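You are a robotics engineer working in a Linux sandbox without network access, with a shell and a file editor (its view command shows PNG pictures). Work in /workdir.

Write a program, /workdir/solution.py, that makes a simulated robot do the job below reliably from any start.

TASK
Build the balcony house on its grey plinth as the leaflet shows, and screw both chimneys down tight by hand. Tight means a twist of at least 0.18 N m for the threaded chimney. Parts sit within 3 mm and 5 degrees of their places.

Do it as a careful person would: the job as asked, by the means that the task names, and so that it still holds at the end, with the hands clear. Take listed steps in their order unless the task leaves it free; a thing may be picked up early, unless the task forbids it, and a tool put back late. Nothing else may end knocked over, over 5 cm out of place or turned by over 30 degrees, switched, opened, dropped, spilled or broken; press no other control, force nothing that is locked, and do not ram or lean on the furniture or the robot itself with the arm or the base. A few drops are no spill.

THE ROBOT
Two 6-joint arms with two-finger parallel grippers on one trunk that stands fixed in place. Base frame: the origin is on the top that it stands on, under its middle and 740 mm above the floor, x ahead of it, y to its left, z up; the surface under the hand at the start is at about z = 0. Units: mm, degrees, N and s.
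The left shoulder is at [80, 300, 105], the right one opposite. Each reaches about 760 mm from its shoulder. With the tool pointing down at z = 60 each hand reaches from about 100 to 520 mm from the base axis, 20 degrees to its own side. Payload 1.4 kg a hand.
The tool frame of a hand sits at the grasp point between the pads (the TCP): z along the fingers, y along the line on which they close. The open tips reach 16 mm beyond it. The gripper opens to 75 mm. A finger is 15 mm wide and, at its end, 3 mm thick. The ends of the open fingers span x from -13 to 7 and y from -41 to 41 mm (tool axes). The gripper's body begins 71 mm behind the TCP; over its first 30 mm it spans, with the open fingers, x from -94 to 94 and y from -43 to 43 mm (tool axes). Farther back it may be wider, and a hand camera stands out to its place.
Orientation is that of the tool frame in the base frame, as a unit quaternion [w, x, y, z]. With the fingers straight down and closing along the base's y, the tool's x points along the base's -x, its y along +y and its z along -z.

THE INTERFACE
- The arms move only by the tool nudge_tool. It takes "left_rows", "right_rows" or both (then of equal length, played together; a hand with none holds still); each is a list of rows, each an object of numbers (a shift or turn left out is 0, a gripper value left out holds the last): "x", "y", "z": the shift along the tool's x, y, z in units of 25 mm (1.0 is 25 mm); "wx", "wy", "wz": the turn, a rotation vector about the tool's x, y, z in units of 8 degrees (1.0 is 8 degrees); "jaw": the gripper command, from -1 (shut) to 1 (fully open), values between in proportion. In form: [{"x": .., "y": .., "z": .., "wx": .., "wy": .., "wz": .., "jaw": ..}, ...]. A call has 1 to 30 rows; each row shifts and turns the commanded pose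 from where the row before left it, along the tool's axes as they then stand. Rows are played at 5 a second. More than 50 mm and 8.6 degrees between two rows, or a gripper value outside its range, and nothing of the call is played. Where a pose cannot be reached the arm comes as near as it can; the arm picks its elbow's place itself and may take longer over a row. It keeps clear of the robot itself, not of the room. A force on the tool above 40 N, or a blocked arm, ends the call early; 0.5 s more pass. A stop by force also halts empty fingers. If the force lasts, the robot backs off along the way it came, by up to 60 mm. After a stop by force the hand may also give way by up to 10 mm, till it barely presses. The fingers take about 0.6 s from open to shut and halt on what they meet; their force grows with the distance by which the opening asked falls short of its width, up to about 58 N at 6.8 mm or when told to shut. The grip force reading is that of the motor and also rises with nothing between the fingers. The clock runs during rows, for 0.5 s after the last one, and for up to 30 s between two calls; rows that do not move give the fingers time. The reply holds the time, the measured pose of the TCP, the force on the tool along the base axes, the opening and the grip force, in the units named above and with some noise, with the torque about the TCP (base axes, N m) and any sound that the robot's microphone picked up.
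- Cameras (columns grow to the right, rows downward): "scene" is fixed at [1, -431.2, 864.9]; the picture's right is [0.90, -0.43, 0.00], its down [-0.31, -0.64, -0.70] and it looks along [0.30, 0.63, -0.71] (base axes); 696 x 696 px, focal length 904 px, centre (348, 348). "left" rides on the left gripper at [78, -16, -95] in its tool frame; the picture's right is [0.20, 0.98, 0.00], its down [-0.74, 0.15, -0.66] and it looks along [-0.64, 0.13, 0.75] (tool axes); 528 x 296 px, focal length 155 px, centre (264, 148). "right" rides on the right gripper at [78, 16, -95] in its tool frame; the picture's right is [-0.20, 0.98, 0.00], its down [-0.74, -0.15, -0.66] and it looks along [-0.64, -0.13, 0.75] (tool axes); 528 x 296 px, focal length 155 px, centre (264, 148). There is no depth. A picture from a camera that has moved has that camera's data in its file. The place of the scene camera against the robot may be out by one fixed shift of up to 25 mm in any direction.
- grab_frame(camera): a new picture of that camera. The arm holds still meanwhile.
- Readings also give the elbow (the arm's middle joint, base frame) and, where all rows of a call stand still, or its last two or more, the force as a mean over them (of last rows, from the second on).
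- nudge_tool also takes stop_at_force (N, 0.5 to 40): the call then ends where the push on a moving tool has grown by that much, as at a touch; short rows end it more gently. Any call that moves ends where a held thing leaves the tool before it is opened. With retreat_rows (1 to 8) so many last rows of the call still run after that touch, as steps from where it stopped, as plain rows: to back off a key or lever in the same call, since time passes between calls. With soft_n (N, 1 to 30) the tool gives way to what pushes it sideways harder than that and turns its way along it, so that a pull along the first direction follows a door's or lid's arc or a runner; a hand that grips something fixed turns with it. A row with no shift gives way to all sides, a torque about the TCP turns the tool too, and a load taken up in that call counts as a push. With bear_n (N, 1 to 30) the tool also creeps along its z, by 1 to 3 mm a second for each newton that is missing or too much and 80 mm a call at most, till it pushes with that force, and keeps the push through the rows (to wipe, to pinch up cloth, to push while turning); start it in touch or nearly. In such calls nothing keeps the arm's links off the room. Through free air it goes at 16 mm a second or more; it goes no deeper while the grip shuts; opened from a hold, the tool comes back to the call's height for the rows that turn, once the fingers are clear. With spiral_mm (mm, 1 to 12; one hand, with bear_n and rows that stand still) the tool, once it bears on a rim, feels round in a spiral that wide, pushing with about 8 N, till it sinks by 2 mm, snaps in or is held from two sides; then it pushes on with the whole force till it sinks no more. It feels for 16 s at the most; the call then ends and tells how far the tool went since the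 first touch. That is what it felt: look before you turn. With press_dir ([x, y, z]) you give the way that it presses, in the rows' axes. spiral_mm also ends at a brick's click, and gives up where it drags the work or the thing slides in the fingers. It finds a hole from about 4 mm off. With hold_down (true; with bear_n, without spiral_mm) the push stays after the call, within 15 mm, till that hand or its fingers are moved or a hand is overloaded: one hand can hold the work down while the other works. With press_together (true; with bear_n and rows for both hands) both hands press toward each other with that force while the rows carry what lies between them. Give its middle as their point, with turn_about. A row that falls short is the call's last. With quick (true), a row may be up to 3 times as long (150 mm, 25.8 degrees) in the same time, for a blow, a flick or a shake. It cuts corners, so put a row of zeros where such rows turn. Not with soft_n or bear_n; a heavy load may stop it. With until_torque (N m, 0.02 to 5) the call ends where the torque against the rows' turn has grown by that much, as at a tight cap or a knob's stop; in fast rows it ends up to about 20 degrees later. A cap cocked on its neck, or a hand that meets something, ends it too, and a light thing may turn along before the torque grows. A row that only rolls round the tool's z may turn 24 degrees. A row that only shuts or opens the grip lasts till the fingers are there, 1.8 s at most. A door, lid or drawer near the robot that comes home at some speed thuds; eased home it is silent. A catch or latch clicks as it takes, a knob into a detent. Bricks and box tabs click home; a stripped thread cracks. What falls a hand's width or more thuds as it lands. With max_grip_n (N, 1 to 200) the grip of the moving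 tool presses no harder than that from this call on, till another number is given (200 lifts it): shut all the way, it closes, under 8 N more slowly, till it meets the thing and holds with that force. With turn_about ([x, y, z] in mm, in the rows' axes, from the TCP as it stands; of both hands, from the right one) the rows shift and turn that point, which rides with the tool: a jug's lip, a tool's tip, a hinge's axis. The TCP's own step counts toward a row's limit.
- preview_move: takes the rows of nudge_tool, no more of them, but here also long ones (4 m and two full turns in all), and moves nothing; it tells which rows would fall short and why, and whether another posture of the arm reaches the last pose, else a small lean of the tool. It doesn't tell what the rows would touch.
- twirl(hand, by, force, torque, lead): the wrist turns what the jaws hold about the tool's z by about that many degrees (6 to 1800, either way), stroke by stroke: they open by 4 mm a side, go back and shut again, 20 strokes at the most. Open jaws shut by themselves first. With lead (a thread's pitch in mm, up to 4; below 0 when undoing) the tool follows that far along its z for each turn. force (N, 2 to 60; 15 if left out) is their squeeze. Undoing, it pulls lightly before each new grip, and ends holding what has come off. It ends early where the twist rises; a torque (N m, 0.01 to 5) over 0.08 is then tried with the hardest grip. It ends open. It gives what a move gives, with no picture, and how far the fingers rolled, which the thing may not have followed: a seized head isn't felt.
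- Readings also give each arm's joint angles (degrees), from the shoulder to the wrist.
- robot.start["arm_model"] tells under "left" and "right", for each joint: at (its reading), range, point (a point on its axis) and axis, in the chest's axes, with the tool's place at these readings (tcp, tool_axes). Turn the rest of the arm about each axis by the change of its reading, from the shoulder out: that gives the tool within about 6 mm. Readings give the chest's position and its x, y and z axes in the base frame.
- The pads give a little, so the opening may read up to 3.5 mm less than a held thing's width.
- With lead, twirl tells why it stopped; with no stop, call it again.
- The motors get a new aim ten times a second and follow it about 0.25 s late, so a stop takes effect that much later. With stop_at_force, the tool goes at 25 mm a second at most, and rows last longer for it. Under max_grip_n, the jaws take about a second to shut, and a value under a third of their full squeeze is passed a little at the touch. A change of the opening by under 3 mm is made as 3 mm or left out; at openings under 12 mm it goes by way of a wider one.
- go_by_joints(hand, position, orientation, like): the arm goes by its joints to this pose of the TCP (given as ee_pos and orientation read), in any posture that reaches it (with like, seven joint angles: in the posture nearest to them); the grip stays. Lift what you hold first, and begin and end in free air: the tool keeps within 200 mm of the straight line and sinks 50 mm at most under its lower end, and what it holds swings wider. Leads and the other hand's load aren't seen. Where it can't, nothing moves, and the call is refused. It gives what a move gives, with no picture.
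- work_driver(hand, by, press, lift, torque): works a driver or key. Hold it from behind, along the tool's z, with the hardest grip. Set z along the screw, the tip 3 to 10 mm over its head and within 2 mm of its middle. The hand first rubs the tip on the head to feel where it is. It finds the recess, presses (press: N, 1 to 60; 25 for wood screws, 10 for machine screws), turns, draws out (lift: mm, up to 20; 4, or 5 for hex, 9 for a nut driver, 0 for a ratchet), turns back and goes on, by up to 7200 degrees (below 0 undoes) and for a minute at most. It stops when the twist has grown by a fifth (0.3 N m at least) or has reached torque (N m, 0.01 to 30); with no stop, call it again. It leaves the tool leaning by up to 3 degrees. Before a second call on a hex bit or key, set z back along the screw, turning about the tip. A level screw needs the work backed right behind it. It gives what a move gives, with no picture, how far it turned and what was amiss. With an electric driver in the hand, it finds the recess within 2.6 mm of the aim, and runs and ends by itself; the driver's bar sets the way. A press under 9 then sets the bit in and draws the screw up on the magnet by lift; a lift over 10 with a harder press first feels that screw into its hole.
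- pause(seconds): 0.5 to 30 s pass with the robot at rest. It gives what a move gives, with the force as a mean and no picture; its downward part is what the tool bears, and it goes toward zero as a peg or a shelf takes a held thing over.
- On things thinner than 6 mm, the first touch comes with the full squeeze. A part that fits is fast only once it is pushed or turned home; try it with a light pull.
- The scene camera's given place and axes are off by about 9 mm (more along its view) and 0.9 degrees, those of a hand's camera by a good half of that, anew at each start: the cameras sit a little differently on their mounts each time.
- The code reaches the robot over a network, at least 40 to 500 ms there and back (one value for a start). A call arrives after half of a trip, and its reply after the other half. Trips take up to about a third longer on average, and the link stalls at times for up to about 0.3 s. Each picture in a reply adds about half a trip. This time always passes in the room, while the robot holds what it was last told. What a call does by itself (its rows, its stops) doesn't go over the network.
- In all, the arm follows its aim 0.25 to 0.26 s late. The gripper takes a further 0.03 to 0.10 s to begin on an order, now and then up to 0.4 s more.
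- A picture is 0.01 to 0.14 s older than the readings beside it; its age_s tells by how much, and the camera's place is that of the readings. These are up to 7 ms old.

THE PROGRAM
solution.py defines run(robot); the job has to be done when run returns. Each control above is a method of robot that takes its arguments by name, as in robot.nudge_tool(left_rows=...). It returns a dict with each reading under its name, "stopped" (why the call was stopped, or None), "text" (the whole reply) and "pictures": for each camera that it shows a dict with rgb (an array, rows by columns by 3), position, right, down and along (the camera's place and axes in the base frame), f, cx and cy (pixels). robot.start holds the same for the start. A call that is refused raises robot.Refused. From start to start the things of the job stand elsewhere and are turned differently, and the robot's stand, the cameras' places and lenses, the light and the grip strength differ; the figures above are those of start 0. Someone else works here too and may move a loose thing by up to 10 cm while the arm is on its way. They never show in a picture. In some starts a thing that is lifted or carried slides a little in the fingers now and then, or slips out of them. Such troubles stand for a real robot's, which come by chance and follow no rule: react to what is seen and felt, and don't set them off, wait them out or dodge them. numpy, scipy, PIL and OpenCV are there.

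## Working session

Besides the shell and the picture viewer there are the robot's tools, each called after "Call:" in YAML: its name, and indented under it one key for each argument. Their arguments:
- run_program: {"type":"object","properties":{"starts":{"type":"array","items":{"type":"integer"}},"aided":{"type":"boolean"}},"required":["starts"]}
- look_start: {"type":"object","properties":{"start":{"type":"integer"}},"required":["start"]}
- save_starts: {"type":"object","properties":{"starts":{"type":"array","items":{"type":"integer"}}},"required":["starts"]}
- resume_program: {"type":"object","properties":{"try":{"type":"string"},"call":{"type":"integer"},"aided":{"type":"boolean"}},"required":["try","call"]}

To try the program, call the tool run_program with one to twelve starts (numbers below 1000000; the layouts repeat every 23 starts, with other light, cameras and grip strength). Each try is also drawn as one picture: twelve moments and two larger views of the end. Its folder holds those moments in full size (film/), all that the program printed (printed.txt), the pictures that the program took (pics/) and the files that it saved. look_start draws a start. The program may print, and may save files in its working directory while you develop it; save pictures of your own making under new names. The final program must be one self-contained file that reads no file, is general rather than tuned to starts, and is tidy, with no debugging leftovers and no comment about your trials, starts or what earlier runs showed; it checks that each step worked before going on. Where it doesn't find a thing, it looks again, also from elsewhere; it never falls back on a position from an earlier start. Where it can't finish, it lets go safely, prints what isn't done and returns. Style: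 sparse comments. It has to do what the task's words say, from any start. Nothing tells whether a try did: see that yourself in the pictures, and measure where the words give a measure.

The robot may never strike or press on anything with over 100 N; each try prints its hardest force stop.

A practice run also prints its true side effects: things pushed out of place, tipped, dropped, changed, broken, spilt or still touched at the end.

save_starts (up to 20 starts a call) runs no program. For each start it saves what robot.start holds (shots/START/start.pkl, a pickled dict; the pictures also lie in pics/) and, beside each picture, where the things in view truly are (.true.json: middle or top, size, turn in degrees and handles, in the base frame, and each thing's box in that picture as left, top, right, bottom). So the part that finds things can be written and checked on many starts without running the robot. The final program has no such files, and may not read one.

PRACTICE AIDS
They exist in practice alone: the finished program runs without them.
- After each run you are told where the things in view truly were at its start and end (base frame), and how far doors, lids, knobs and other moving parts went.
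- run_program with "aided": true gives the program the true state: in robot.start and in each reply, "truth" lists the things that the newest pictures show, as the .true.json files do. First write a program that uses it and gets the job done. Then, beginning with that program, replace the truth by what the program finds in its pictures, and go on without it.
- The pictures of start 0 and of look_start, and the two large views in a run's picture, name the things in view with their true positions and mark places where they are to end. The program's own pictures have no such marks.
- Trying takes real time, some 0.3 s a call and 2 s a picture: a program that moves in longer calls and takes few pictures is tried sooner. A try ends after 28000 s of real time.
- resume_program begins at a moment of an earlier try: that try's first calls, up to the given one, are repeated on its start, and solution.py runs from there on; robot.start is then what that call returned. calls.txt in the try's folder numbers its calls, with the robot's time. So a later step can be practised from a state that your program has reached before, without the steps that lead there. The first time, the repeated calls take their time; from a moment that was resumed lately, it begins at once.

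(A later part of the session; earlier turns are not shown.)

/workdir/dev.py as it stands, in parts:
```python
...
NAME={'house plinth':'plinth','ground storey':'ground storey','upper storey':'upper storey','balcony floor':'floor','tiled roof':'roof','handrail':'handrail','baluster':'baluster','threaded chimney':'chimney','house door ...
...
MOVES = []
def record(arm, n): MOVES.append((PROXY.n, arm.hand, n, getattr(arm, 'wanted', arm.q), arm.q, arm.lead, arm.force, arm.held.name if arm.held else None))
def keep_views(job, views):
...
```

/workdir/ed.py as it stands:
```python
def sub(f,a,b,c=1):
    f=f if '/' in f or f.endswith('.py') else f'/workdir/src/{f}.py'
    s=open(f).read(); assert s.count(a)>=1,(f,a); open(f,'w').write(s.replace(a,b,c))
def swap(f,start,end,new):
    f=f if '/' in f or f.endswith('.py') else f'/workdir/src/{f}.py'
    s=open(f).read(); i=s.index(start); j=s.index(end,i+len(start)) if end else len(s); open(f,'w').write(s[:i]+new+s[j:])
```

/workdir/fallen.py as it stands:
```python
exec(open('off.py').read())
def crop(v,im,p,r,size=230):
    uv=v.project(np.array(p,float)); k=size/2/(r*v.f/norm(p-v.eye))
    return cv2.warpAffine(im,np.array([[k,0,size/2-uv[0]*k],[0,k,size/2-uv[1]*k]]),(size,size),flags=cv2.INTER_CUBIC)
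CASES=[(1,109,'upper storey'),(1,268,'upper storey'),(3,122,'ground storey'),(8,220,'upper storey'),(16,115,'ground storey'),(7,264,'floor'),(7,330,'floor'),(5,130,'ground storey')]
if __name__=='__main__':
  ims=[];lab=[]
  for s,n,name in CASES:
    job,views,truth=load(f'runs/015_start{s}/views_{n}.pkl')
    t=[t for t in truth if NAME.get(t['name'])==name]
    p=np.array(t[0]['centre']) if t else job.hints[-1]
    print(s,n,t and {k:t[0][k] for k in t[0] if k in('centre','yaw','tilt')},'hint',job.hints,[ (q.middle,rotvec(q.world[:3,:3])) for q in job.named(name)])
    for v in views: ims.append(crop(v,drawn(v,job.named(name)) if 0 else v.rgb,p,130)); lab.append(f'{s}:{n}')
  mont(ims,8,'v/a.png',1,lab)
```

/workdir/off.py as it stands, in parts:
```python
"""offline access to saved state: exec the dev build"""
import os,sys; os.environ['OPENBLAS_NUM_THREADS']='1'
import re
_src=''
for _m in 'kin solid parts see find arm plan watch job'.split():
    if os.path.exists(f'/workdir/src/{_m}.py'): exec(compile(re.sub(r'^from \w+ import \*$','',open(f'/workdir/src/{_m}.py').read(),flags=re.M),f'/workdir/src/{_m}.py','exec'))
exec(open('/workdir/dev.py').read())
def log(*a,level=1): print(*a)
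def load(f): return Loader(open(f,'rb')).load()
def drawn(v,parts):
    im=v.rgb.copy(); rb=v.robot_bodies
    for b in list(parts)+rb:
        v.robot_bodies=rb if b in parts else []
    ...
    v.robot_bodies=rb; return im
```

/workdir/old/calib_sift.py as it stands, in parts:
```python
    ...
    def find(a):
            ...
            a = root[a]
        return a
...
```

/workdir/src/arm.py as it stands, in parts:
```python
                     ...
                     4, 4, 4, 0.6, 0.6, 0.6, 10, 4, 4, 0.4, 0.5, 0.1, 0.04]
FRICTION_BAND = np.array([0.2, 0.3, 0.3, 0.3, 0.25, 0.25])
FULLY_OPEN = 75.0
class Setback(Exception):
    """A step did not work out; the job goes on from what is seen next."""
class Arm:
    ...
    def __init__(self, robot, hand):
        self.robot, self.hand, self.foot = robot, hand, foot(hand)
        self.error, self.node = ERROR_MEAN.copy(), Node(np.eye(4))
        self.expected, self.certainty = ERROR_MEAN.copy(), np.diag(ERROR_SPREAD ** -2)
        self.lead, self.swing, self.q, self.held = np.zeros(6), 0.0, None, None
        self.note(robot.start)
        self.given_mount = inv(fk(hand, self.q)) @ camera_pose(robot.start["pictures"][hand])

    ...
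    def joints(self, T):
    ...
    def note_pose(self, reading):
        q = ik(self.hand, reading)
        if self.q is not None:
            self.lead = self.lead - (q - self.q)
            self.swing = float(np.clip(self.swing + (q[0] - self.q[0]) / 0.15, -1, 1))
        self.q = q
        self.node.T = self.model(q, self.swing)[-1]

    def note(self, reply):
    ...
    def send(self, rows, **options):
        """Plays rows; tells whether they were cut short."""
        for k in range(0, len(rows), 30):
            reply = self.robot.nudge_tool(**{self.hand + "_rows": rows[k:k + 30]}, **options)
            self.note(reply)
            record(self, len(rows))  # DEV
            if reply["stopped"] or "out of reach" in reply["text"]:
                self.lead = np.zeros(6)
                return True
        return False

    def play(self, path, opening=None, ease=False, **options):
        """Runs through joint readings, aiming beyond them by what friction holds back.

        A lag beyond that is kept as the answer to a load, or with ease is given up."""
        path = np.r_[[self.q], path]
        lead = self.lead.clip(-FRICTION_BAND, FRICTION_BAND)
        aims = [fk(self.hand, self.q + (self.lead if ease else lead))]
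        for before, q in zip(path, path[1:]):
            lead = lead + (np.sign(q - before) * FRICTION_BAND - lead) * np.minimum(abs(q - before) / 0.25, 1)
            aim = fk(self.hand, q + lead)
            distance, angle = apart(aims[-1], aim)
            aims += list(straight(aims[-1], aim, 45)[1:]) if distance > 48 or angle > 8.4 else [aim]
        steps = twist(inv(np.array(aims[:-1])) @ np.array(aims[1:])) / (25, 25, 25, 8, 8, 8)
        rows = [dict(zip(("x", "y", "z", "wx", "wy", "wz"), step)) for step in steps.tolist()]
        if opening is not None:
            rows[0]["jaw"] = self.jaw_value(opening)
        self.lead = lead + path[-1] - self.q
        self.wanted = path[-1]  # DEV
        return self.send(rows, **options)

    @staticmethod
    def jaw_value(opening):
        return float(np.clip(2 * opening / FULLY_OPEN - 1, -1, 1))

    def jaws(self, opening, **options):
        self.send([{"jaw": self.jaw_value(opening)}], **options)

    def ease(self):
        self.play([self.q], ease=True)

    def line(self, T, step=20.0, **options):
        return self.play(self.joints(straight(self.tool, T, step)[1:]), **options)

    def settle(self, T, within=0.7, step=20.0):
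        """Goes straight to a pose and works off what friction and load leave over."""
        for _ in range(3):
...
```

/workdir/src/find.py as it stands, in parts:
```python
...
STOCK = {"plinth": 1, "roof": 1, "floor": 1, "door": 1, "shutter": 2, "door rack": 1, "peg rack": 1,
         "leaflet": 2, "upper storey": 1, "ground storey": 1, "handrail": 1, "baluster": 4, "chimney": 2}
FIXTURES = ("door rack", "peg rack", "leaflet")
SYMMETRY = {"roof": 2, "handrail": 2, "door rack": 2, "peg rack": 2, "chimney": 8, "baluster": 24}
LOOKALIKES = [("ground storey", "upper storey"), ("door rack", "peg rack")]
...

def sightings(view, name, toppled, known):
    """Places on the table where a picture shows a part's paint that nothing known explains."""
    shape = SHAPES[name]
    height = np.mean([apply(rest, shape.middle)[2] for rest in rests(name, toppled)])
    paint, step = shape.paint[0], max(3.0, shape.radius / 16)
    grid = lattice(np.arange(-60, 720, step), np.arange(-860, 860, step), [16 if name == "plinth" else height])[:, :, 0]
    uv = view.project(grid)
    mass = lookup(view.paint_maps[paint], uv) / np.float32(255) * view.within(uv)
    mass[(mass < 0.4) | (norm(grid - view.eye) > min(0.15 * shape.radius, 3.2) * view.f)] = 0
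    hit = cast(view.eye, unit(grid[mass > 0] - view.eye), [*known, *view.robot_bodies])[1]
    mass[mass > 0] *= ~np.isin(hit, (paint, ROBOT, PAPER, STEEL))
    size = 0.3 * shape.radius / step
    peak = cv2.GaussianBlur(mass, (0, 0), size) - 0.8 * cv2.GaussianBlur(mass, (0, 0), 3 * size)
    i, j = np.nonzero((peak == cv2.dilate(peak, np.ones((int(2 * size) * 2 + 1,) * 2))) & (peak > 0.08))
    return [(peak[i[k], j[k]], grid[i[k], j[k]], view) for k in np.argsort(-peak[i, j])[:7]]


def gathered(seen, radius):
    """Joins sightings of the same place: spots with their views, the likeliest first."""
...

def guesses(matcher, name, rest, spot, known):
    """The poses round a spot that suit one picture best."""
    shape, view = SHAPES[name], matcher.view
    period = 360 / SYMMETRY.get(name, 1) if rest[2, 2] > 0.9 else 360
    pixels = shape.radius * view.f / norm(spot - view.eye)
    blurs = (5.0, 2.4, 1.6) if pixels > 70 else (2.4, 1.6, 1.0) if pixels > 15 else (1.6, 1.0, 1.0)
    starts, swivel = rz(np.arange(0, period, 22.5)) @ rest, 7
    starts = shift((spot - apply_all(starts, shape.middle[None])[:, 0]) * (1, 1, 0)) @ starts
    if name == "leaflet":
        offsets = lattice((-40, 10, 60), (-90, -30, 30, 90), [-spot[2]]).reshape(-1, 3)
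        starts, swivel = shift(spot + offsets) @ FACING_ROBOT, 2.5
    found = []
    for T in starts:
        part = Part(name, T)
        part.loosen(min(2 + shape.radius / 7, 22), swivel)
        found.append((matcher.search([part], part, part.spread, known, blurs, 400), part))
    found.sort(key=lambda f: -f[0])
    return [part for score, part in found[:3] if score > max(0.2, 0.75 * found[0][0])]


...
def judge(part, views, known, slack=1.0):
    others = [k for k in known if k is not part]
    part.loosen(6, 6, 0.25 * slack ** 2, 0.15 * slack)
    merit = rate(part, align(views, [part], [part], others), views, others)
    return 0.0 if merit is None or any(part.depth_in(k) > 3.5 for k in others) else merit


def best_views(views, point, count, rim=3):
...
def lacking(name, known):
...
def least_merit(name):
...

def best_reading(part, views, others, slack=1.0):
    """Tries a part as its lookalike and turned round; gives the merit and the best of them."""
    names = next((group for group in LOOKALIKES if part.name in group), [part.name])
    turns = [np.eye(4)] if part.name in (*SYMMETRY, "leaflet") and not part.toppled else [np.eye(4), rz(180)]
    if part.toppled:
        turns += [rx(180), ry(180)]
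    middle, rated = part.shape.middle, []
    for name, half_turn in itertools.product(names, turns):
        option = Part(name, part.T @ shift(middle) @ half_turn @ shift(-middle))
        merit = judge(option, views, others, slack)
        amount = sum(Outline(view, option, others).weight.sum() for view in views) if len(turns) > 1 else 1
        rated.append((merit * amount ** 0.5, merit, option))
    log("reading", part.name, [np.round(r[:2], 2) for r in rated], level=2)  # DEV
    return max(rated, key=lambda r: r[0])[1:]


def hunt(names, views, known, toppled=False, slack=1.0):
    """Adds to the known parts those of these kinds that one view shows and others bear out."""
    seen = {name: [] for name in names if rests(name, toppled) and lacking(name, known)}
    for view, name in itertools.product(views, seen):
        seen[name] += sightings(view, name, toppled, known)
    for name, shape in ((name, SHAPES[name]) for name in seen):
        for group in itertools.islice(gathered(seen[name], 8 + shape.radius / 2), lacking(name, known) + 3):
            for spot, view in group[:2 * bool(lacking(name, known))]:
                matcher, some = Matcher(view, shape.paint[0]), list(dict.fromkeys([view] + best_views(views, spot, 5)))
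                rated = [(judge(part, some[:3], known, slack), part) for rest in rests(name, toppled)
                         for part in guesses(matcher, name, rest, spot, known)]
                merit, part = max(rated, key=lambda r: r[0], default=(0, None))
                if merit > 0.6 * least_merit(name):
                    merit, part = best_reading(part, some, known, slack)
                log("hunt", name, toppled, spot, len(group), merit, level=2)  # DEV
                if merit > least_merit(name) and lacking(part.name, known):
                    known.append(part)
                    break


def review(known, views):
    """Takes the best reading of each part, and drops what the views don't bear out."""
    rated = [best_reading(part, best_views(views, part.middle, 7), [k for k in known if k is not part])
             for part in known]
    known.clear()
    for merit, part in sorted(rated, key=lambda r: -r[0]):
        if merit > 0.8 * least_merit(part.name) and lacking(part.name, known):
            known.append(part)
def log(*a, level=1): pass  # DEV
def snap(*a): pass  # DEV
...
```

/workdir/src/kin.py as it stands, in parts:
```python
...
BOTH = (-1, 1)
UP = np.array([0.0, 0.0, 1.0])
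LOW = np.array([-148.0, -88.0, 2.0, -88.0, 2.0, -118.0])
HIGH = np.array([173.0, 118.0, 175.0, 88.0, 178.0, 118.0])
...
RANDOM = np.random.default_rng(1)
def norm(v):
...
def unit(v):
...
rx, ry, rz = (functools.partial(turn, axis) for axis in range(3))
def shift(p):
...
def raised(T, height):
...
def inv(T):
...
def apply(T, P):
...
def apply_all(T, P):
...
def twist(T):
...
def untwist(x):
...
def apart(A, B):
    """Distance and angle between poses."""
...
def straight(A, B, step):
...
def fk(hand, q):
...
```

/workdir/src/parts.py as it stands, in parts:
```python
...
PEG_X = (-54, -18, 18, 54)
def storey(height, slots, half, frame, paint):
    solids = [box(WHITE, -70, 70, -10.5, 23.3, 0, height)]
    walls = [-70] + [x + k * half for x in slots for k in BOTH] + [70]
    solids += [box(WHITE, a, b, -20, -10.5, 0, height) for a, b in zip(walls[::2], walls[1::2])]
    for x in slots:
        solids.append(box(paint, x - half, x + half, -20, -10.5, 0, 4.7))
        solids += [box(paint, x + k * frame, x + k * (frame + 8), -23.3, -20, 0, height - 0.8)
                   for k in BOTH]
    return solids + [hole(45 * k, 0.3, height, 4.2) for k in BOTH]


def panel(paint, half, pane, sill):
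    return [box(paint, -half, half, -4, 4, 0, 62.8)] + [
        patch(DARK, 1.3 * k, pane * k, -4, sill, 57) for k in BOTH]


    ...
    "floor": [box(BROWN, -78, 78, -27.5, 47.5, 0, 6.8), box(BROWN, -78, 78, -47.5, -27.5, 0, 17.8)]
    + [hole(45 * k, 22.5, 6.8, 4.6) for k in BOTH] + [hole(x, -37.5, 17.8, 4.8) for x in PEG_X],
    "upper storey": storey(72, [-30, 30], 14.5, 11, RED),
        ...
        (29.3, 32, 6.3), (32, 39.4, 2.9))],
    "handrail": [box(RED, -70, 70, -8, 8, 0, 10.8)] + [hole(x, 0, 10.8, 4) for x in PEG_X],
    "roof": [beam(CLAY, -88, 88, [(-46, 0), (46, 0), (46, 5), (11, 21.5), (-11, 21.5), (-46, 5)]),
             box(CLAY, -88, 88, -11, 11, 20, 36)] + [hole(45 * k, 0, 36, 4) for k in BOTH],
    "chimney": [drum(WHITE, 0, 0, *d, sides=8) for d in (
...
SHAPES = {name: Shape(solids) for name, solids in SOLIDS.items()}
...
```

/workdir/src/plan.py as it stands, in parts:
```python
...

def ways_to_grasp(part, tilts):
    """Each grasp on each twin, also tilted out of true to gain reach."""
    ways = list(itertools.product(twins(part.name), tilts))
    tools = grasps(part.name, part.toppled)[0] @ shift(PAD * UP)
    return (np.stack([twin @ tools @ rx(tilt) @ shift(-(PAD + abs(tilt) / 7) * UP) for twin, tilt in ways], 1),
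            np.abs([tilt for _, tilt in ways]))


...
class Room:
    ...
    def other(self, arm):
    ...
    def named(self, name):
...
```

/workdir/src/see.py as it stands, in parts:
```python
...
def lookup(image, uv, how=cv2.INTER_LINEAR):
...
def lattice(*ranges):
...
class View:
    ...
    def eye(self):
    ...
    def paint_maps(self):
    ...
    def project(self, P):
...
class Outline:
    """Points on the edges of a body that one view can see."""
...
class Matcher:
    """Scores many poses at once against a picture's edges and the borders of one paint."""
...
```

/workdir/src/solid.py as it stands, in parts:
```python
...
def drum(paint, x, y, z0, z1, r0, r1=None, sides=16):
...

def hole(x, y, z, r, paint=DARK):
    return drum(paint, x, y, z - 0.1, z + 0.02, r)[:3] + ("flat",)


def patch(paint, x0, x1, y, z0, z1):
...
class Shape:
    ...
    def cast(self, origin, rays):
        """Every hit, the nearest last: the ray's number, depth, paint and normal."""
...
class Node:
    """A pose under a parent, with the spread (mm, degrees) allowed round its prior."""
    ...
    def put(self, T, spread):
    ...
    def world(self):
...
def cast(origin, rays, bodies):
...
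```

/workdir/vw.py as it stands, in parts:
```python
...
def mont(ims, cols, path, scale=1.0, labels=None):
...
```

```bash
cd /workdir; cp -r src old/src_015; python - <<'E'
from ed import *
sub('arm','FRICTION_BAND = np.array([0.2, 0.3, 0.3, 0.3, 0.25, 0.25])','FRICTION_BAND = np.array([0.24, 0.48, 0.58, 0.42, 0.38, 0.42])')
sub('arm','''        self.lead, self.swing, self.q, self.held = np.zeros(6), 0.0, None, None
        self.note(robot.start)
''','''        self.swing, self.q, self.held = 0.0, None, None
        self.note(robot.start)
        self.aim, self.sag, self.doubt = self.q, np.zeros(6), np.ones(6)
''')
sub('arm','''            self.lead = self.lead - (q - self.q)
''','')
swap('arm','            if reply["stopped"] or',None,'''            if reply["stopped"] or "out of reach" in reply["text"]:
                self.aim = self.q
                return True
        return False

    def play(self, path, opening=None, touching=False, slack=2.0, **options):
        """Runs through joint readings, aiming beyond them by what friction and weight hold back."""
        path = np.r_[[self.q], np.clip(path, LOW + 1, HIGH - 1.2)]
        lead = (self.aim - self.q - self.sag).clip(-slack * FRICTION_BAND, slack * FRICTION_BAND)
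        aims, run = [fk(self.hand, self.aim)], np.zeros(6)
        for before, q in zip(path, path[1:]):
            way, run = np.sign(q - before), (run + q - before).clip(-0.8, 0.8)
            share = abs(q - before) / np.where(way * lead < FRICTION_BAND, 0.25, 1.5)
            lead = lead + (way * FRICTION_BAND - lead) * np.minimum(share, 1)
            self.aim = q + self.sag + lead
            aim = fk(self.hand, self.aim)
            distance, angle = apart(aims[-1], aim)
            aims += list(straight(aims[-1], aim, 45)[1:]) if distance > 48 or angle > 8.4 else [aim]
        steps = twist(inv(np.array(aims[:-1])) @ np.array(aims[1:])) / (25, 25, 25, 8, 8, 8)
        rows = [dict(zip(("x", "y", "z", "wx", "wy", "wz"), step)) for step in steps.tolist()]
        if opening is not None:
            rows[0]["jaw"] = self.jaw_value(opening)
        self.wanted = path[-1]  # DEV
        stopped = self.send(rows, **options)
        lag = path[-1] - self.q
        if not stopped and not touching and abs(lag).max() < 2:
            gain = (abs(run) > 0.7) * self.doubt / (self.doubt + 1)
            self.sag, self.doubt = (self.sag + gain * lag).clip(-1.5, 1.5), self.doubt * (1 - gain) + 0.03
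        return stopped

    @staticmethod
    def jaw_value(opening):
        return float(np.clip(2 * opening / FULLY_OPEN - 1, -1, 1))

    def jaws(self, opening):
        self.send([{"jaw": self.jaw_value(opening)}])

    def load(self, part):
        self.held, self.sag, self.doubt = part, np.zeros(6), np.array([0.1, 1, 1, 1, 0.5, 0.2]) * (1 if part else 0.3)

    def ease(self):
        self.play([self.q], slack=0)

    def line(self, T, step=20.0, **options):
        return self.play(self.joints(straight(self.tool, T, step)[1:]), **options)

    def settle(self, T, within=0.7, step=20.0):
        """Goes straight to a pose and works off what friction and load leave over."""
        goal = T
        for _ in range(6):
            stopped = self.line(goal, step)
            miss = (T - self.tool)[:3, 3]
            miss[2] -= miss[2].clip(-1.5, 1.5)
            askew = apart(self.tool, T)[1] > 0.6 + within / 2
            if stopped or norm(miss) > 12 or norm(miss * (1, 1, 0.7)) < within and not askew:
                break
            goal = T if askew else shift(miss) @ self.tool
        if stopped or norm(miss) > 5:
            raise Setback(f"the {self.hand} hand was held up")
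''')
sub('dev.py','arm.q, arm.lead, arm.force','arm.q, arm.aim, arm.sag, arm.force')
sub('parts','''    return solids + [hole(45 * k, 0.3, height, 4.2) for k in BOTH]''','''    return solids + [hole(45 * k, 0.3, z, 4.2) for k in BOTH for z in (0, height)]''')
sub('parts','''[hole(45 * k, 22.5, 6.8, 4.6) for k in BOTH] + [''','''[hole(45 * k, 22.5, z, 4.6) for k in BOTH for z in (0, 6.8)]
    + [''')
sub('parts','''[hole(x, 0, 10.8, 4) for x in PEG_X]''','''[hole(x, 0, z, 4) for x in PEG_X for z in (0, 10.8)]''')
sub('parts','''[hole(45 * k, 0, 36, 4) for k in BOTH]''','''[hole(45 * k, 0, z, 4) for k in BOTH for z in (0, 36)]''')
sub('solid','''def hole(x, y, z, r, paint=DARK):
    return drum(paint, x, y, z - 0.1, z + 0.02, r)[:3] + ("flat",)''','''def hole(x, y, z, r):
    out = 1 if z else -1
    return drum(DARK, x, y, z - 0.1 * out, z + 0.02 * out, r)[:3] + ("flat",)''')
E
cat > /tmp/a.py <<'E'
exec(open('fallen.py').read().split("if __name__")[0])
import glob
ims=[];lab=[]
for f in sorted(glob.glob('runs/015*/views_*.pkl')):
    job,views,truth=load(f)
    for t in truth:
        if t['name'] in NAME and (t.get('tilt') or 0)>3: print(f[14:-4],NAME[t['name']],t['centre'],t['tilt'],'hints',np.round(job.hints[-1][:2]) if job.hints else None, 'd',[int(norm(v.eye-t['centre'])) for v in best_views(views,np.array(t['centre']),4)])
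    for p in job.named('door')+job.named('shutter'):
        for v in views:
            e=apply(inv(p.world),v.eye)
            if e[1]>70 and norm(e)<230 and best_views([v],p.middle,1,30) and len(ims)<6: ims.append(crop(v,v.rgb,p.middle,70)); lab.append(f[14:-4])
print(len(ims))
if ims: mont(ims,6,'v/a.png',1,lab)
E
python /tmp/a.py
```

```text
1/views_109 upper storey [129.0, -769.0, 23.0] 90 hints [ 179. -756.] d [190, 315]
1/views_284 upper storey [129.0, -769.0, 23.0] 90 hints [479. 354.] d []
16/views_115 ground storey [334.0, 209.0, 23.0] 90 hints [358. 111.] d [211, 1538, 249]
16/views_125 ground storey [334.0, 209.0, 23.0] 90 hints [394. 620.] d [1538, 510]
16/views_136 ground storey [334.0, 209.0, 23.0] 90 hints [324. 867.] d [1538]
16/views_143 ground storey [334.0, 209.0, 23.0] 90 hints [324. 867.] d [1538]
16/views_153 ground storey [334.0, 209.0, 23.0] 90 hints [324. 867.] d [1538]
16/views_160 ground storey [334.0, 209.0, 23.0] 90 hints [324. 867.] d [1538]
16/views_167 ground storey [334.0, 209.0, 23.0] 90 hints [256. 285.] d [1538, 302]
16/views_175 ground storey [334.0, 209.0, 23.0] 90 hints [256. 285.] d [240, 1538, 314]
19/views_838 chimney [493.0, -266.0, 11.0] 85 hints [ 432. -264.] d [1505, 281, 325, 337]
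19/views_846 chimney [493.0, -266.0, 11.0] 85 hints [ 432. -264.] d [1505, 294, 330, 339]
19/views_855 chimney [493.0, -266.0, 11.0] 85 hints [ 432. -264.] d [1505, 301, 312, 312]
19/views_863 chimney [493.0, -266.0, 11.0] 85 hints [ 432. -264.] d [371, 395, 426]
21/views_760 chimney [506.0, 46.0, 15.0] 180 hints [378. 145.] d [1062, 308, 432]
21/views_768 chimney [506.0, 46.0, 15.0] 180 hints [378. 145.] d [1062, 334, 424]
21/views_777 chimney [506.0, 46.0, 15.0] 180 hints [378. 145.] d [310, 335]
21/views_788 chimney [506.0, 46.0, 15.0] 180 hints [378. 145.] d [1062, 441, 480]
21/views_795 chimney [506.0, 46.0, 15.0] 180 hints [378. 145.] d [1062, 504]
21/views_803 chimney [506.0, 46.0, 15.0] 180 hints [378. 145.] d [1062, 407, 561]
21/views_812 chimney [506.0, 46.0, 15.0] 180 hints [378. 145.] d [1062, 600]
21/views_821 chimney [506.0, 46.0, 15.0] 180 hints [378. 145.] d [1062]
3/views_122 ground storey [279.0, 218.0, 70.0] 90 hints [223. 162.] d [875, 225, 247, 257]
3/views_130 ground storey [251.0, 111.0, 28.0] 88 hints [223. 162.] d [207, 236, 271]
3/views_137 ground storey [251.0, 111.0, 28.0] 88 hints [223. 162.] d [946]
3/views_147 ground storey [251.0, 111.0, 28.0] 88 hints [354. 754.] d [946]
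3/views_154 ground storey [251.0, 111.0, 28.0] 88 hints [354. 754.] d [946]
3/views_161 ground storey [251.0, 111.0, 28.0] 88 hints [354. 754.] d [520]
3/views_170 ground storey [251.0, 111.0, 28.0] 88 hints [421. 865.] d [946]
3/views_177 ground storey [251.0, 111.0, 28.0] 88 hints [421. 865.] d [946]
5/views_130 ground storey [288.0, 40.0, 23.0] 90 hints [286.  94.] d [203, 1311, 256, 279]
5/views_130 baluster [59.0, -17.0, 6.0] 90 hints [286.  94.] d [237]
5/views_130 chimney [303.0, 128.0, 11.0] 85 hints [286.  94.] d [203, 1371, 318]
5/views_138 ground storey [288.0, 40.0, 23.0] 90 hints [286.  94.] d [203, 1311, 274]
5/views_138 baluster [59.0, -17.0, 6.0] 90 hints [286.  94.] d []
5/views_138 chimney [303.0, 128.0, 11.0] 85 hints [286.  94.] d [1371, 276]
5/views_515 baluster [59.0, -17.0, 6.0] 90 hints [248. 504.] d []
5/views_515 baluster [258.0, 487.0, 7.0] 90 hints [248. 504.] d [193, 1575, 265, 294]
5/views_515 chimney [302.0, 131.0, 11.0] 85 hints [248. 504.] d [1373, 531]
7/views_264 floor [339.0, -638.0, 29.0] 26 hints [ 350. -662.] d [160, 212, 256, 1741]
7/views_271 floor [339.0, -638.0, 29.0] 26 hints [ 350. -662.] d [224]
7/views_278 floor [339.0, -638.0, 29.0] 26 hints [ 350. -662.] d [175, 210]
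7/views_285 floor [339.0, -638.0, 29.0] 26 hints [ 350. -662.] d [279, 300, 395]
7/views_307 floor [339.0, -659.0, 18.0] 6 hints [ 358. -650.] d [257, 272, 275, 1763]
7/views_330 floor [339.0, -659.0, 18.0] 6 hints [ 343. -662.] d [273, 278, 1763]
7/views_338 floor [339.0, -659.0, 18.0] 6 hints [ 343. -662.] d [207, 218, 276, 1763]
8/views_220 upper storey [460.0, 419.0, 28.0] 83 hints [425. 420.] d [1231, 257, 263, 306]
8/views_229 upper storey [460.0, 419.0, 28.0] 83 hints [425. 420.] d [1231, 221, 250, 255]
8/views_237 upper storey [460.0, 419.0, 28.0] 83 hints [425. 420.] d [184, 1231, 257, 311]
8/views_245 upper storey [460.0, 419.0, 28.0] 83 hints [425. 420.] d [1231, 219, 223, 337]
8/views_253 upper storey [460.0, 419.0, 28.0] 83 hints [425. 420.] d [341]
8/views_261 upper storey [460.0, 419.0, 28.0] 83 hints [425. 420.] d [1231]
8/views_277 upper storey [460.0, 419.0, 28.0] 83 hints [449. 423.] d [201, 1231, 246, 268]
0
```

```bash
cd /workdir; python - <<'E'
import glob,cv2
from vw import mont
ims=[]
for s in (2,11,18,19,21,22,5,16):
    for k in ('door','shutter'):
        f=sorted(glob.glob(f'runs/015_start{s}/s_*hold{k}.jpg'))
        im=cv2.imread(f[1]) if len(f)>1 else None
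        if im is not None and im[:,520:1040].max()>30: ims.append(im[:,580:980,::-1])
mont(ims,8,'v/a.png',0.5)
E
```

```text
(no output)
```

View /workdir/v/a.png

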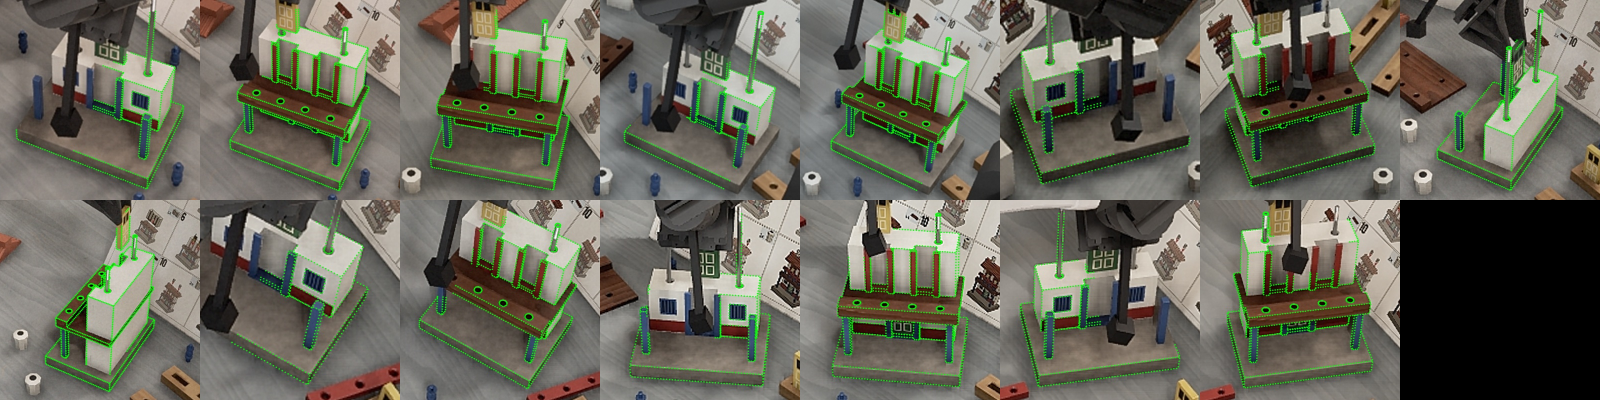

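```bash
cd /workdir; python - <<'E'
import glob,cv2
from vw import mont
ims=[]
for k in ('door','shutter'):
    for f in sorted(glob.glob(f'runs/015_start19/s_*hold{k}.jpg'))[1:2]+sorted(glob.glob(f'runs/015_start7/s_*hold{k}.jpg'))[1:2]+sorted(glob.glob(f'runs/015_start1/s_*hold{k}.jpg'))[1:2]:
        ims.append(cv2.resize(cv2.imread(f)[:200,680:880,::-1],None,fx=2,fy=2,interpolation=cv2.INTER_CUBIC))
f=sorted(glob.glob('runs/015_start16/pics/*_right.png'),key=lambda f:int(f.split('/')[-1].split('_')[0]))
mont(ims,4,'v/a.png')
mont([cv2.imread(x)[...,::-1] for x in f[-6:]],3,'v/b.png')
E
```

```text
(no output)
```

View /workdir/v/a.png

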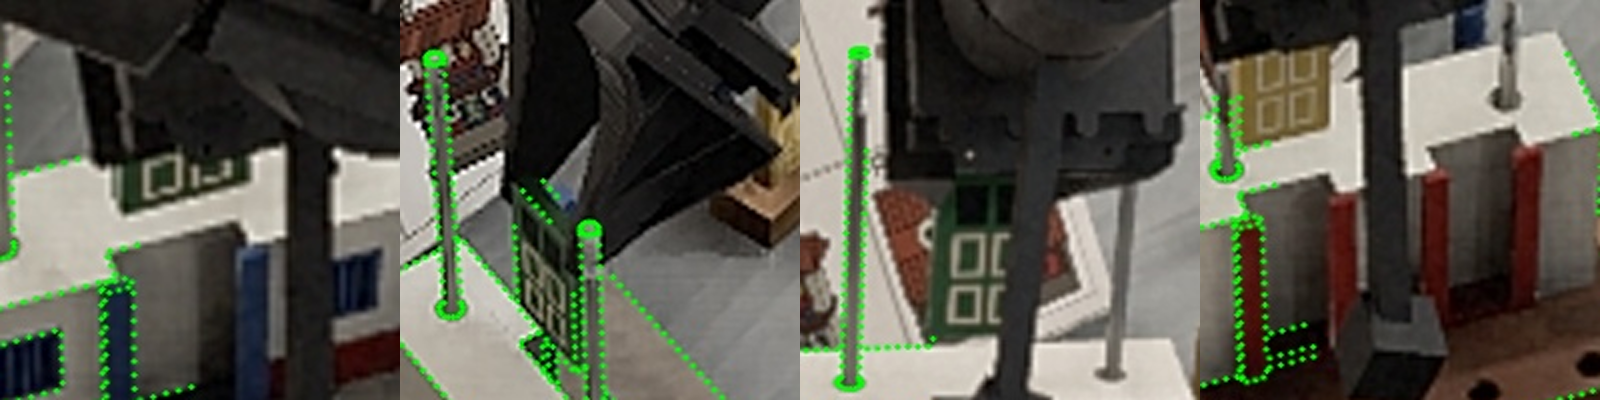

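```bash
cd /workdir; python - <<'E'
from ed import *
sub('parts','''        patch(DARK, 1.3 * k, pane * k, -4, sill, 57) for k in BOTH]''','''        patch(DARK, 1.3 * k, pane * k, y, sill, 57) for k in BOTH for y in (-4, 4)]''')
swap('find','SYMMETRY =','def sightings','''SYMMETRY = {"roof": 2, "handrail": 2, "door": 2, "shutter": 2, "door rack": 2, "peg rack": 2,
            "chimney": 8, "baluster": 24}
LOOKALIKES = [("ground storey", "upper storey"), ("door rack", "peg rack")]
PANELS = ("door", "shutter")
FACING_ROBOT = rz(-90)
RACK_FLOOR = 6.0
SIDES_DOWN = [rx(90), ry(90), rx(-90), ry(-90), rx(180)]
TOPPLED = {"ground storey": SIDES_DOWN, "upper storey": SIDES_DOWN, "door": SIDES_DOWN[:2],
           "shutter": SIDES_DOWN[:2], "floor": [rx(188.4), rx(90)], "baluster": [rx(90)],
           "roof": [rx(221.5), rx(180), ry(90)], "handrail": [rx(90)], "chimney": [rx(85.2), rx(180)]}


def twins(name):
    """The turns that leave a part looking the same."""
    return rz(np.linspace(0, 360, SYMMETRY.get(name, 1), endpoint=False))


def bottom(name, poses):
    return (poses[..., 2, :3] @ SHAPES[name].corners.T).min(-1) + poses[..., 2, 3]


def on_table(name, poses):
    return raised(poses, -bottom(name, poses))


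@functools.cache
def rests(name):
    """Poses in which a part may lie at the origin, the upright one first."""
    return on_table(name, np.array([np.eye(4), *TOPPLED.get(name, [])]))


def tipping(a, b):
    """The least turn from one direction to another, as a rotation vector."""
    return unit(np.cross(a, b)) * np.degrees(np.arccos(np.clip((a * b).sum(-1, keepdims=True), -1, 1)))


def turned_about(point, v):
    return shift(point) @ untwist(np.concatenate([0 * v, v], -1)) @ shift(-point)


class Part(Node):
    def __init__(self, name, T):
        super().__init__(T, shape=SHAPES[name])
        self.name = name

    @property
    def racked(self):
        return self.name in PANELS and self.world[2, 2] > 0.98 and abs(self.world[2, 3] - RACK_FLOOR) < 3

    def rest(self):
        """The nearest pose in which the part lies on the table or in its rack; None if it is propped up."""
        T, shape = self.world, self.shape
        ups = (rests(self.name)[:, None] @ twins(self.name))[..., 2, :3].reshape(-1, 3)
        level = T @ turned_about(shape.middle, tipping(ups[(ups @ T[2, :3]).argmax()], T[2, :3]))
        level = raised(on_table(self.name, level), RACK_FLOOR * self.racked)
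        return level if norm(apply(level, shape.corners) - apply(T, shape.corners)).max() < 3.2 else None

    @property
    def upset(self):
        return bool(self.world[2, 2] < 0.9 or self.rest() is None)

    def loosen(self, slide, swivel, rise=0.25, tilt=0.15):
        """Sets the spread round the present pose, given along and across the table."""
        R = self.world[:3, :3] ** 2
        self.put(self.T, np.sqrt(np.square([(slide, slide, rise), (tilt, tilt, swivel)]) @ R).ravel())

    def ground(self, slide, swivel):
        """As loosen, round the pose in which the part rests."""
        level = self.rest()
        if level is None:
            return self.loosen(slide, swivel, slide, swivel)
        self.loosen(slide, swivel)
        self.prior = level

    def depth_in(self, other):
        """How deep the middles of this part's solids lie in another's."""
        p = apply(inv(other.world) @ self.world, (self.shape.low + self.shape.high) / 2)[:, None]
        return np.minimum(p - other.shape.low, other.shape.high - p).min(2).max()


''')
E
grep -n "toppled\|rests(\|\.ground(\|def twins" src/*.py | cut -c1-150
```

```text
src/find.py:20:def twins(name):
src/find.py:34:def rests(name):
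src/find.py:60:        ups = (rests(self.name)[:, None] @ twins(self.name))[..., 2, :3].reshape(-1, 3)
src/find.py:88:def sightings(view, name, toppled, known):
src/find.py:91:    height = np.mean([apply(rest, shape.middle)[2] for rest in rests(name, toppled)])
src/find.py:170:    turns = [np.eye(4)] if part.name in (*SYMMETRY, "leaflet") and not part.toppled else [np.eye(4), rz(180)]
src/find.py:171:    if part.toppled:
src/find.py:183:def hunt(names, views, known, toppled=False, slack=1.0):
src/find.py:185:    seen = {name: [] for name in names if rests(name, toppled) and lacking(name, known)}
src/find.py:187:        seen[name] += sightings(view, name, toppled, known)
src/find.py:192:                rated = [(judge(part, some[:3], known, slack), part) for rest in rests(name, toppled)
src/find.py:197:                log("hunt", name, toppled, spot, len(group), merit, level=2)  # DEV
src/job.py:33:        part.ground(2.5, 2.5)
src/job.py:50:            plinth.ground(2, 1.5)
src/job.py:116:            self.plinth.ground(1.0, 0.6)
src/plan.py:134:def grasps(name, toppled=False):
src/plan.py:137:    for point, axis, width, cost in PINCHES[name] + (TOPPLED_PINCHES[name] if toppled else []):
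src/plan.py:139:        for flip, lean in itertools.product((0, 180), range(-180, 180, 15) if toppled else range(-42, 71, 7)):
src/plan.py:142:            if not (flip and name in SYMMETRY and not toppled) and gaps(
src/plan.py:145:                found.append((T, width, cost + (0 if toppled else awkward)))
src/plan.py:149:def twins(name):
src/plan.py:157:    tools = grasps(part.name, part.toppled)[0] @ shift(PAD * UP)
src/plan.py:287:        ways = [np.eye(4)] * 2 + (rests(part.name, True) if part.toppled else [])
src/plan.py:301:        _, widths, costs = grasps(part.name, part.toppled)
src/plan.py:317:        tools, widths, _ = grasps(part.name, part.toppled)
src/watch.py:107:            part.ground(30, 20)
src/watch.py:167:        for toppled in (False, True):
src/watch.py:168:            hunt(self.missing(), views, self.parts, toppled)
```

```bash
cd /workdir; python - <<'E'
from ed import *
swap('find','class Part(Node):','    def loosen','''class Part(Node):
    """A thing of the kit. Its base is the height that it rests at, or None if it is propped up."""

    def __init__(self, name, T, base=0.0):
        super().__init__(T, shape=SHAPES[name])
        self.name, self.base = name, base

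    @property
    def racked(self):
        return self.base == RACK_FLOOR

    @property
    def upset(self):
        return bool(self.base is None or self.world[2, 2] < 0.9)

    def level(self, base):
        """The nearest pose in which the part would rest at that height."""
        T, ups = self.world, (rests(self.name)[:, None] @ twins(self.name))[..., 2, :3].reshape(-1, 3)
        T = T @ turned_about(self.shape.middle, tipping(ups[(ups @ T[2, :3]).argmax()], T[2, :3]))
        return raised(on_table(self.name, T), base)

    def off(self, T):
        return norm(apply(T, self.shape.corners) - apply(self.world, self.shape.corners)).max()

    def find_base(self):
        bases = (RACK_FLOOR, 0.0) if self.name in PANELS and self.world[2, 2] > 0.9 else (0.0,)
        self.base = next((base for base in bases if self.off(self.level(base)) < 3), None)

''')
swap('find','    def ground(self','    def depth_in','''    def ground(self, slide, swivel):
        """As loosen, round the pose in which the part rests."""
        if self.base is None:
            return self.loosen(slide, swivel, slide, swivel)
        self.loosen(slide, swivel)
        self.prior = self.level(self.base)

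''')
sub('find','def sightings(view, name, toppled, known):','def sightings(view, name, known):')
sub('find','''    height = np.mean([apply(rest, shape.middle)[2] for rest in rests(name, toppled)])
    paint, step = shape.paint[0], max(3.0, shape.radius / 16)
    grid = lattice(np.arange(-60, 720, step), np.arange(-860, 860, step), [16 if name == "plinth" else height])[:, :, 0]
''','''    paint, step, height = shape.paint[0], max(3.0, shape.radius / 16), 16 if name == "plinth" else shape.middle[2]
    grid = lattice(np.arange(-60, 720, step), np.arange(-860, 860, step), [height])[:, :, 0]
''')
sub('find','''    hit = cast(view.eye, unit(grid[mass > 0]''','''    if name.endswith("rack"):
        mass *= np.any([norm(grid - k.middle) < 130 for k in known if k.name in PANELS], 0)
    hit = cast(view.eye, unit(grid[mass > 0]''')
sub('find','def guesses(matcher, name, rest, spot, known):','def guesses(matcher, name, spot, known):')
sub('find','''    shape, view = SHAPES[name], matcher.view
    period = 360 / SYMMETRY.get(name, 1) if rest[2, 2] > 0.9 else 360
''','''    shape, view, base = SHAPES[name], matcher.view, RACK_FLOOR * (name in PANELS)
''')
sub('find','rz(np.arange(0, period, 22.5)) @ rest, 7','raised(rz(np.arange(0, 360 / SYMMETRY.get(name, 1), 22.5)), base), 7')
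sub('find','''        part = Part(name, T)
''','''        part = Part(name, T, base)
''')
sub('find','''    part.loosen(6, 6, 0.25 * slack ** 2, 0.15 * slack)
''','''    part.loosen(6, 6, *((6, 6) if part.base is None else (0.25 * slack ** 2, 0.15 * slack)))
''')
swap('find','def best_reading','def review','''def best_reading(part, views, others, slack=1.0):
    """Tries a part as its lookalike and turned round; gives the merit and the best of them."""
    names = next((group for group in LOOKALIKES if part.name in group), [part.name])
    turns = [np.eye(4), rx(180)][:1 + part.upset]
    if part.name not in (*SYMMETRY, "leaflet"):
        turns += [T @ rz(180) for T in turns]
    middle, rated = part.shape.middle, []
    for name, half_turn in itertools.product(names, turns):
        option = Part(name, part.T @ shift(middle) @ half_turn @ shift(-middle), part.base)
        merit = judge(option, views, others, slack)
        amount = sum(Outline(view, option, others).weight.sum() for view in views) if len(turns) > 1 else 1
        rated.append((merit * amount ** 0.5, merit, option))
    log("reading", part.name, [np.round(r[:2], 2) for r in rated], level=2)  # DEV
    return max(rated, key=lambda r: r[0])[1:]


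def hunt(names, views, known, slack=1.0):
    """Adds to the known parts the upright ones of these kinds that one view shows and others bear out."""
    seen = {name: [] for name in names if lacking(name, known)}
    for view, name in itertools.product(views, seen):
        seen[name] += sightings(view, name, known)
    for name, shape in ((name, SHAPES[name]) for name in seen):
        for group in itertools.islice(gathered(seen[name], 8 + shape.radius / 2), lacking(name, known) + 3):
            for spot, view in group[:2 * bool(lacking(name, known))]:
                matcher, some = Matcher(view, shape.paint[0]), list(dict.fromkeys([view] + best_views(views, spot, 5)))
                rated = [(judge(part, some[:3], known, slack), part) for part in guesses(matcher, name, spot, known)]
                merit, part = max(rated, key=lambda r: r[0], default=(0, None))
                if merit > 0.6 * least_merit(name):
                    merit, part = best_reading(part, some, known, slack)
                log("hunt", name, spot, len(group), merit, level=2)  # DEV
                if merit > least_merit(name) and lacking(part.name, known):
                    known.append(part)
                    break


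''')
s=open('src/find.py').read()
i=s.index('def log(')
new='''

# ---------------------------------------------------------------- finding a fallen part, however it lies

SKETCH_POINTS = 72


@functools.cache
def sketches(name):
    """A part's edges as seen from all round: the directions, and for each the points, tangents, weights and inner sides."""
    part, k = Part(name, shift(300 * UP)), np.arange(140)
    cameras = shift(part.middle) @ rz(137.5 * k) @ ry(np.degrees(np.arccos(1 - (k + 0.5) / 70))) @ shift(-330 * UP)
    picture, rows = dict(rgb=np.zeros((200, 200, 3)), f=2200 / part.shape.radius ** 0.5, cx=100, cy=100), []
    for camera in cameras:
        o = Outline(View(picture, Node(camera)), part)
        some = np.resize(np.argsort(-o.weight * RANDOM.uniform(0.3, 1, len(o.weight))), SKETCH_POINTS)
        rows.append(np.c_[o.points, o.along, o.weight, o.inward][some].T)
    return -cameras[:, :3, 2], np.float32(rows)


class Clues:
    """What one picture shows of a missing part round a point: edges, and paint that nothing known explains."""

    def __init__(self, view, name, point, known):
        self.view, self.name, self.scale = view, name, view.f / norm(point - view.eye)
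        uv = lattice(*(np.arange(1.5, n, 3) for n in view.size)).swapaxes(0, 1)
        depth, hit = (cv2.resize(np.float32(a).reshape(uv.shape[:2]), view.size, interpolation=cv2.INTER_NEAREST)
                      for a in cast(view.eye, view.rays(uv.reshape(-1, 2)), [*known, *view.robot_bodies])[:2])
        areas = [view.paint_maps[paint] / np.float32(255) * cv2.erode(np.float32(~np.isin(hit, (paint, ROBOT, PAPER))), None)
                 for paint in dict.fromkeys(SHAPES[name].paint) if paint != DARK]
        self.area, self.depth = sum(areas), depth
        self.field = cv2.merge([view.grain, *(cv2.Sobel(areas[0], -1, *d, scale=0.4) for d in ((1, 0), (0, 1)))])

    def votes(self, points):
        uv = self.view.project(points)
        shown = self.view.within(uv) & (norm(points - self.view.eye) < lookup(self.depth, uv, cv2.INTER_NEAREST) + 5)
        return np.array([lookup(self.area, uv) * shown, shown])

    def scores(self, poses, blur, count):
        """For each pose, the sums of edges met, of paint met and of edges in sight."""
        view, blur, out = self.view, max(1.0, blur * self.scale), []
        field = cv2.GaussianBlur(self.field, (0, 0), blur) * blur
        directions, drawings = sketches(self.name)
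        middle = np.float32(SHAPES[self.name].middle)[:, None]
        for C in np.array_split(np.float32(inv(view.node.world) @ poses), len(poses) // 1500 + 1):
            drawing = drawings[((inv(C)[:, :3, 3] - middle.T) @ directions.T).argmax(1), :, :count]
            p, t = C[:, :3, :3] @ drawing[:, :3] + C[:, :3, 3:], C[:, :3, :3] @ drawing[:, 3:6]
            inner = 0.65 * p + 0.35 * (C[:, :3, :3] @ middle + C[:, :3, 3:])
            x, within = (c[:, :2] / np.maximum(c[:, 2:], 1) for c in (p, inner))
            uv, within = (c.swapaxes(1, 2) * np.float32(view.f) + np.float32(view.centre) for c in (x, within))
            du, dv = (t[:, :2] - x * t[:, 2:]).swapaxes(0, 1)
            found, length = lookup(field, uv), du * du + dv * dv + 1e-6
            edges = ((found[..., 0] * (dv * dv - du * du) - 2 * found[..., 1] * du * dv) / length
                     + (found[..., 3] * du - found[..., 2] * dv) * drawing[:, 7] / np.sqrt(length))
            shown = view.within(uv) & (np.sqrt((p * p).sum(1)) < lookup(self.depth, uv, cv2.INTER_NEAREST) + 5)
            weight = drawing[:, 6] * shown / drawing[:, 6].sum(1, keepdims=True)
            out.append([(weight * value).sum(1) for value in (edges, lookup(self.area, within), 1)])
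        return np.concatenate(out, 1)


def scatter(name, point, clues, known, count):
    """Random poses lying on whatever is under them, most of them where the pictures show stray paint."""
    shape, cell = SHAPES[name], 4.0
    span = np.arange(-280, 281, cell)
    grid, above = lattice(span, span, [0])[:, :, 0] + point * (1, 1, 0), point + 9000 * UP
    rays = unit(grid - above)
    relief = (above[2] + rays[..., 2] * cast(above, rays.reshape(-1, 3), known)[0].reshape(len(span), -1)).clip(0)
    odds = 0
    for height in {round(h / 8) * 8 for h in apply_all(rests(name), shape.middle[None])[:, 0, 2]}:
        paint, shown = sum(clue.votes(grid + (relief + height)[..., None] * UP) for clue in clues)
        odds = np.maximum(odds, paint / (shown + 1))
    odds = (odds ** 3 * np.exp(-(norm(grid - point) / 200) ** 2)).ravel() + 1e-9
    spots = grid.reshape(-1, 3)[RANDOM.choice(len(odds), count, p=odds / odds.sum())]
    spots += RANDOM.normal(size=(count, 3)) * (1, 1, 0) * (2 + shape.radius / 8)
    tilts = RANDOM.normal(size=(count, 3)) * RANDOM.choice((0, 0, 0, 10, 25, 70), (count, 1))
    poses = rz(RANDOM.uniform(0, 360, count)) @ RANDOM.choice(rests(name), count) @ turned_about(shape.middle, tilts)
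    poses = on_table(name, shift(spots - apply_all(poses, shape.middle[None])[:, 0]) @ poses)
    lift = np.zeros(count)
    for corner in sketches(name)[1][::3, :3, 0]:
        p = poses[:, :3, :3] @ corner + poses[:, :3, 3]
        i, j = np.rint((p - grid[0, 0])[:, :2].T / cell).astype(int).clip(0, len(span) - 1)
        lift = np.maximum(lift, relief[i, j] - p[:, 2])
    return raised(poses, lift * (np.arange(count) % 4 > 0))


def locate(name, point, views, known):
    """The pose round a point that suits all the pictures best: its merit and the part."""
    shape, clues = SHAPES[name], [Clues(view, name, point, known) for view in views]

    def score(poses, blur, count):
        edges, paint, shown = sum(clue.scores(poses.reshape(-1, 4, 4), blur, count) for clue in clues)
        return (edges / (shown + 1) * (0.25 + paint / (shown + 0.5))).reshape(poses.shape[:-2])

    poses, size = scatter(name, point, clues, known, 30000), 1.5 + shape.radius / 9
    scores = score(poses, size, 30)
    for keep, tries, share in ((250, 24, 1), (120, 30, 0.85), (60, 50, 0.7), (30, 70, 0.5), (16, 90, 0.35), (10, 120, 0.25)):
        poses, blur = poses[np.argsort(-scores)[:keep]], share * size
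        steps = RANDOM.normal(size=(2, keep, tries, 3)) * np.linspace(0, blur, tries)[:, None]
        poses = shift(steps[0]) @ poses[:, None] @ turned_about(shape.middle, steps[1] * 85 / shape.radius)
        scores = score(poses, blur, SKETCH_POINTS)
        poses, scores = poses[np.arange(keep), scores.argmax(1)], scores.max(1)
    rated = []
    for T in poses[np.argsort(-scores)]:
        part = Part(name, T, None)
        if len(rated) < 3 and all(norm(part.middle - other.middle) > 4 for _, other in rated):
            near = best_views(views, part.middle, 7)
            merit, part = best_reading(part, near, known)
            rated.append((merit * min(1, len(near) / 3 + 0.1), part))
    log("locate", name, np.sort(scores)[::-3], [(round(m, 2), p.middle.round()) for m, p in rated], level=2)  # DEV
    return max(rated, key=lambda r: r[0])
'''
open('src/find.py','w').write(s[:i].rstrip()+'\n'+new+s[i:])
swap('plan','def twins(name)','def ways_to_grasp','')
E
cat > t_loc.py <<'E'
exec(open('fallen.py').read().split("if __name__")[0])
def log(*a,level=1):
    if a[0]=='locate': print('   ',*a[2:])
CASES=[(1,109,'upper storey'),(1,268,'upper storey'),(3,122,'ground storey'),(3,130,'ground storey'),(8,220,'upper storey'),(8,229,'upper storey'),(8,277,'upper storey'),(16,115,'ground storey'),(16,175,'ground storey'),(7,264,'floor'),(7,330,'floor'),(5,130,'ground storey'),(5,130,'chimney'),(19,838,'chimney'),(21,760,'chimney'),(5,515,'baluster')]
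ims=[];lab=[]
for s,n,name in CASES:
    job,views,truth=load(f'runs/015_start{s}/views_{n}.pkl')
    for p in job.parts: p.base=0
    t=[t for t in truth if NAME.get(t['name'])==name and t.get('tilt')]
    known=[p for p in job.parts if p.name!=name or STOCK[name]>1 and norm(p.middle-t[0]['centre'])>30]
    t0=time.time(); m,p=locate(name,job.hints[-1],views,known); p.find_base()
    print(s,n,name,p.name,f'{time.time()-t0:.1f}s merit {m:.2f}',p.middle-t[0]['centre'] if t else 'NONE',round(np.degrees(np.arccos(p.world[2,2]))),t and t[0]['tilt'],p.base)
    for v in (best_views(views,p.middle,2)*2+views)[:2]: ims.append(crop(v,drawn(v,[p]),p.middle,p.shape.radius*1.4)); lab.append(f'{s}:{n} {m:.2f}')
mont(ims,8,'v/a.png',1,lab)
E
timeout 550 python t_loc.py 2>&1 | sed 's/array//g' | tr -s ' '
```

```text
Traceback (most recent call last):
 File "/workdir/t_loc.py", line 11, in <module>
 t0=time.time(); m,p=locate(name,job.hints[-1],views,known); p.find_base()
 ~~~~~~^^^^^^^^^^^^^^^^^^^^^^^^^^^^^^^^
 File "/workdir/src/find.py", line 314, in locate
 poses = shift(steps[0]) @ poses[:, None] @ turned_about(shape.middle, steps[1] * 85 / shape.radius)
 ~~~~~~~~~~~~^^^^^^^^^^^^^^^^^^^^^^^^^^^^^^^^^^^^^^^^^^^^
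 File "/workdir/src/find.py", line 45, in turned_about
 return shift(point) @ untwist(np.concatenate([0 * v, v], -1)) @ shift(-point)
 ~~~~~~~^^^^^^^^^^^^^^^^^^^^^^^^^^^^^^^^
 File "/workdir/src/kin.py", line 92, in untwist
 T[..., :3, :3] = rot(x[..., 3:])
 ~~~^^^^^^^^^^^^
 File "/workdir/src/kin.py", line 40, in rot
 return Rotation.from_rotvec(v, degrees=True).as_matrix()
 ~~~~~~~~~~~~~~~~~~~~^^^^^^^^^^^^^^^^^
 File "scipy/spatial/transform/_rotation.pyx", line 1280, in scipy.spatial.transform._rotation.Rotation.from_rotvec
ValueError: Expected `rot_vec` to have shape (3,) or (N, 3), got (250, 24, 3)
```

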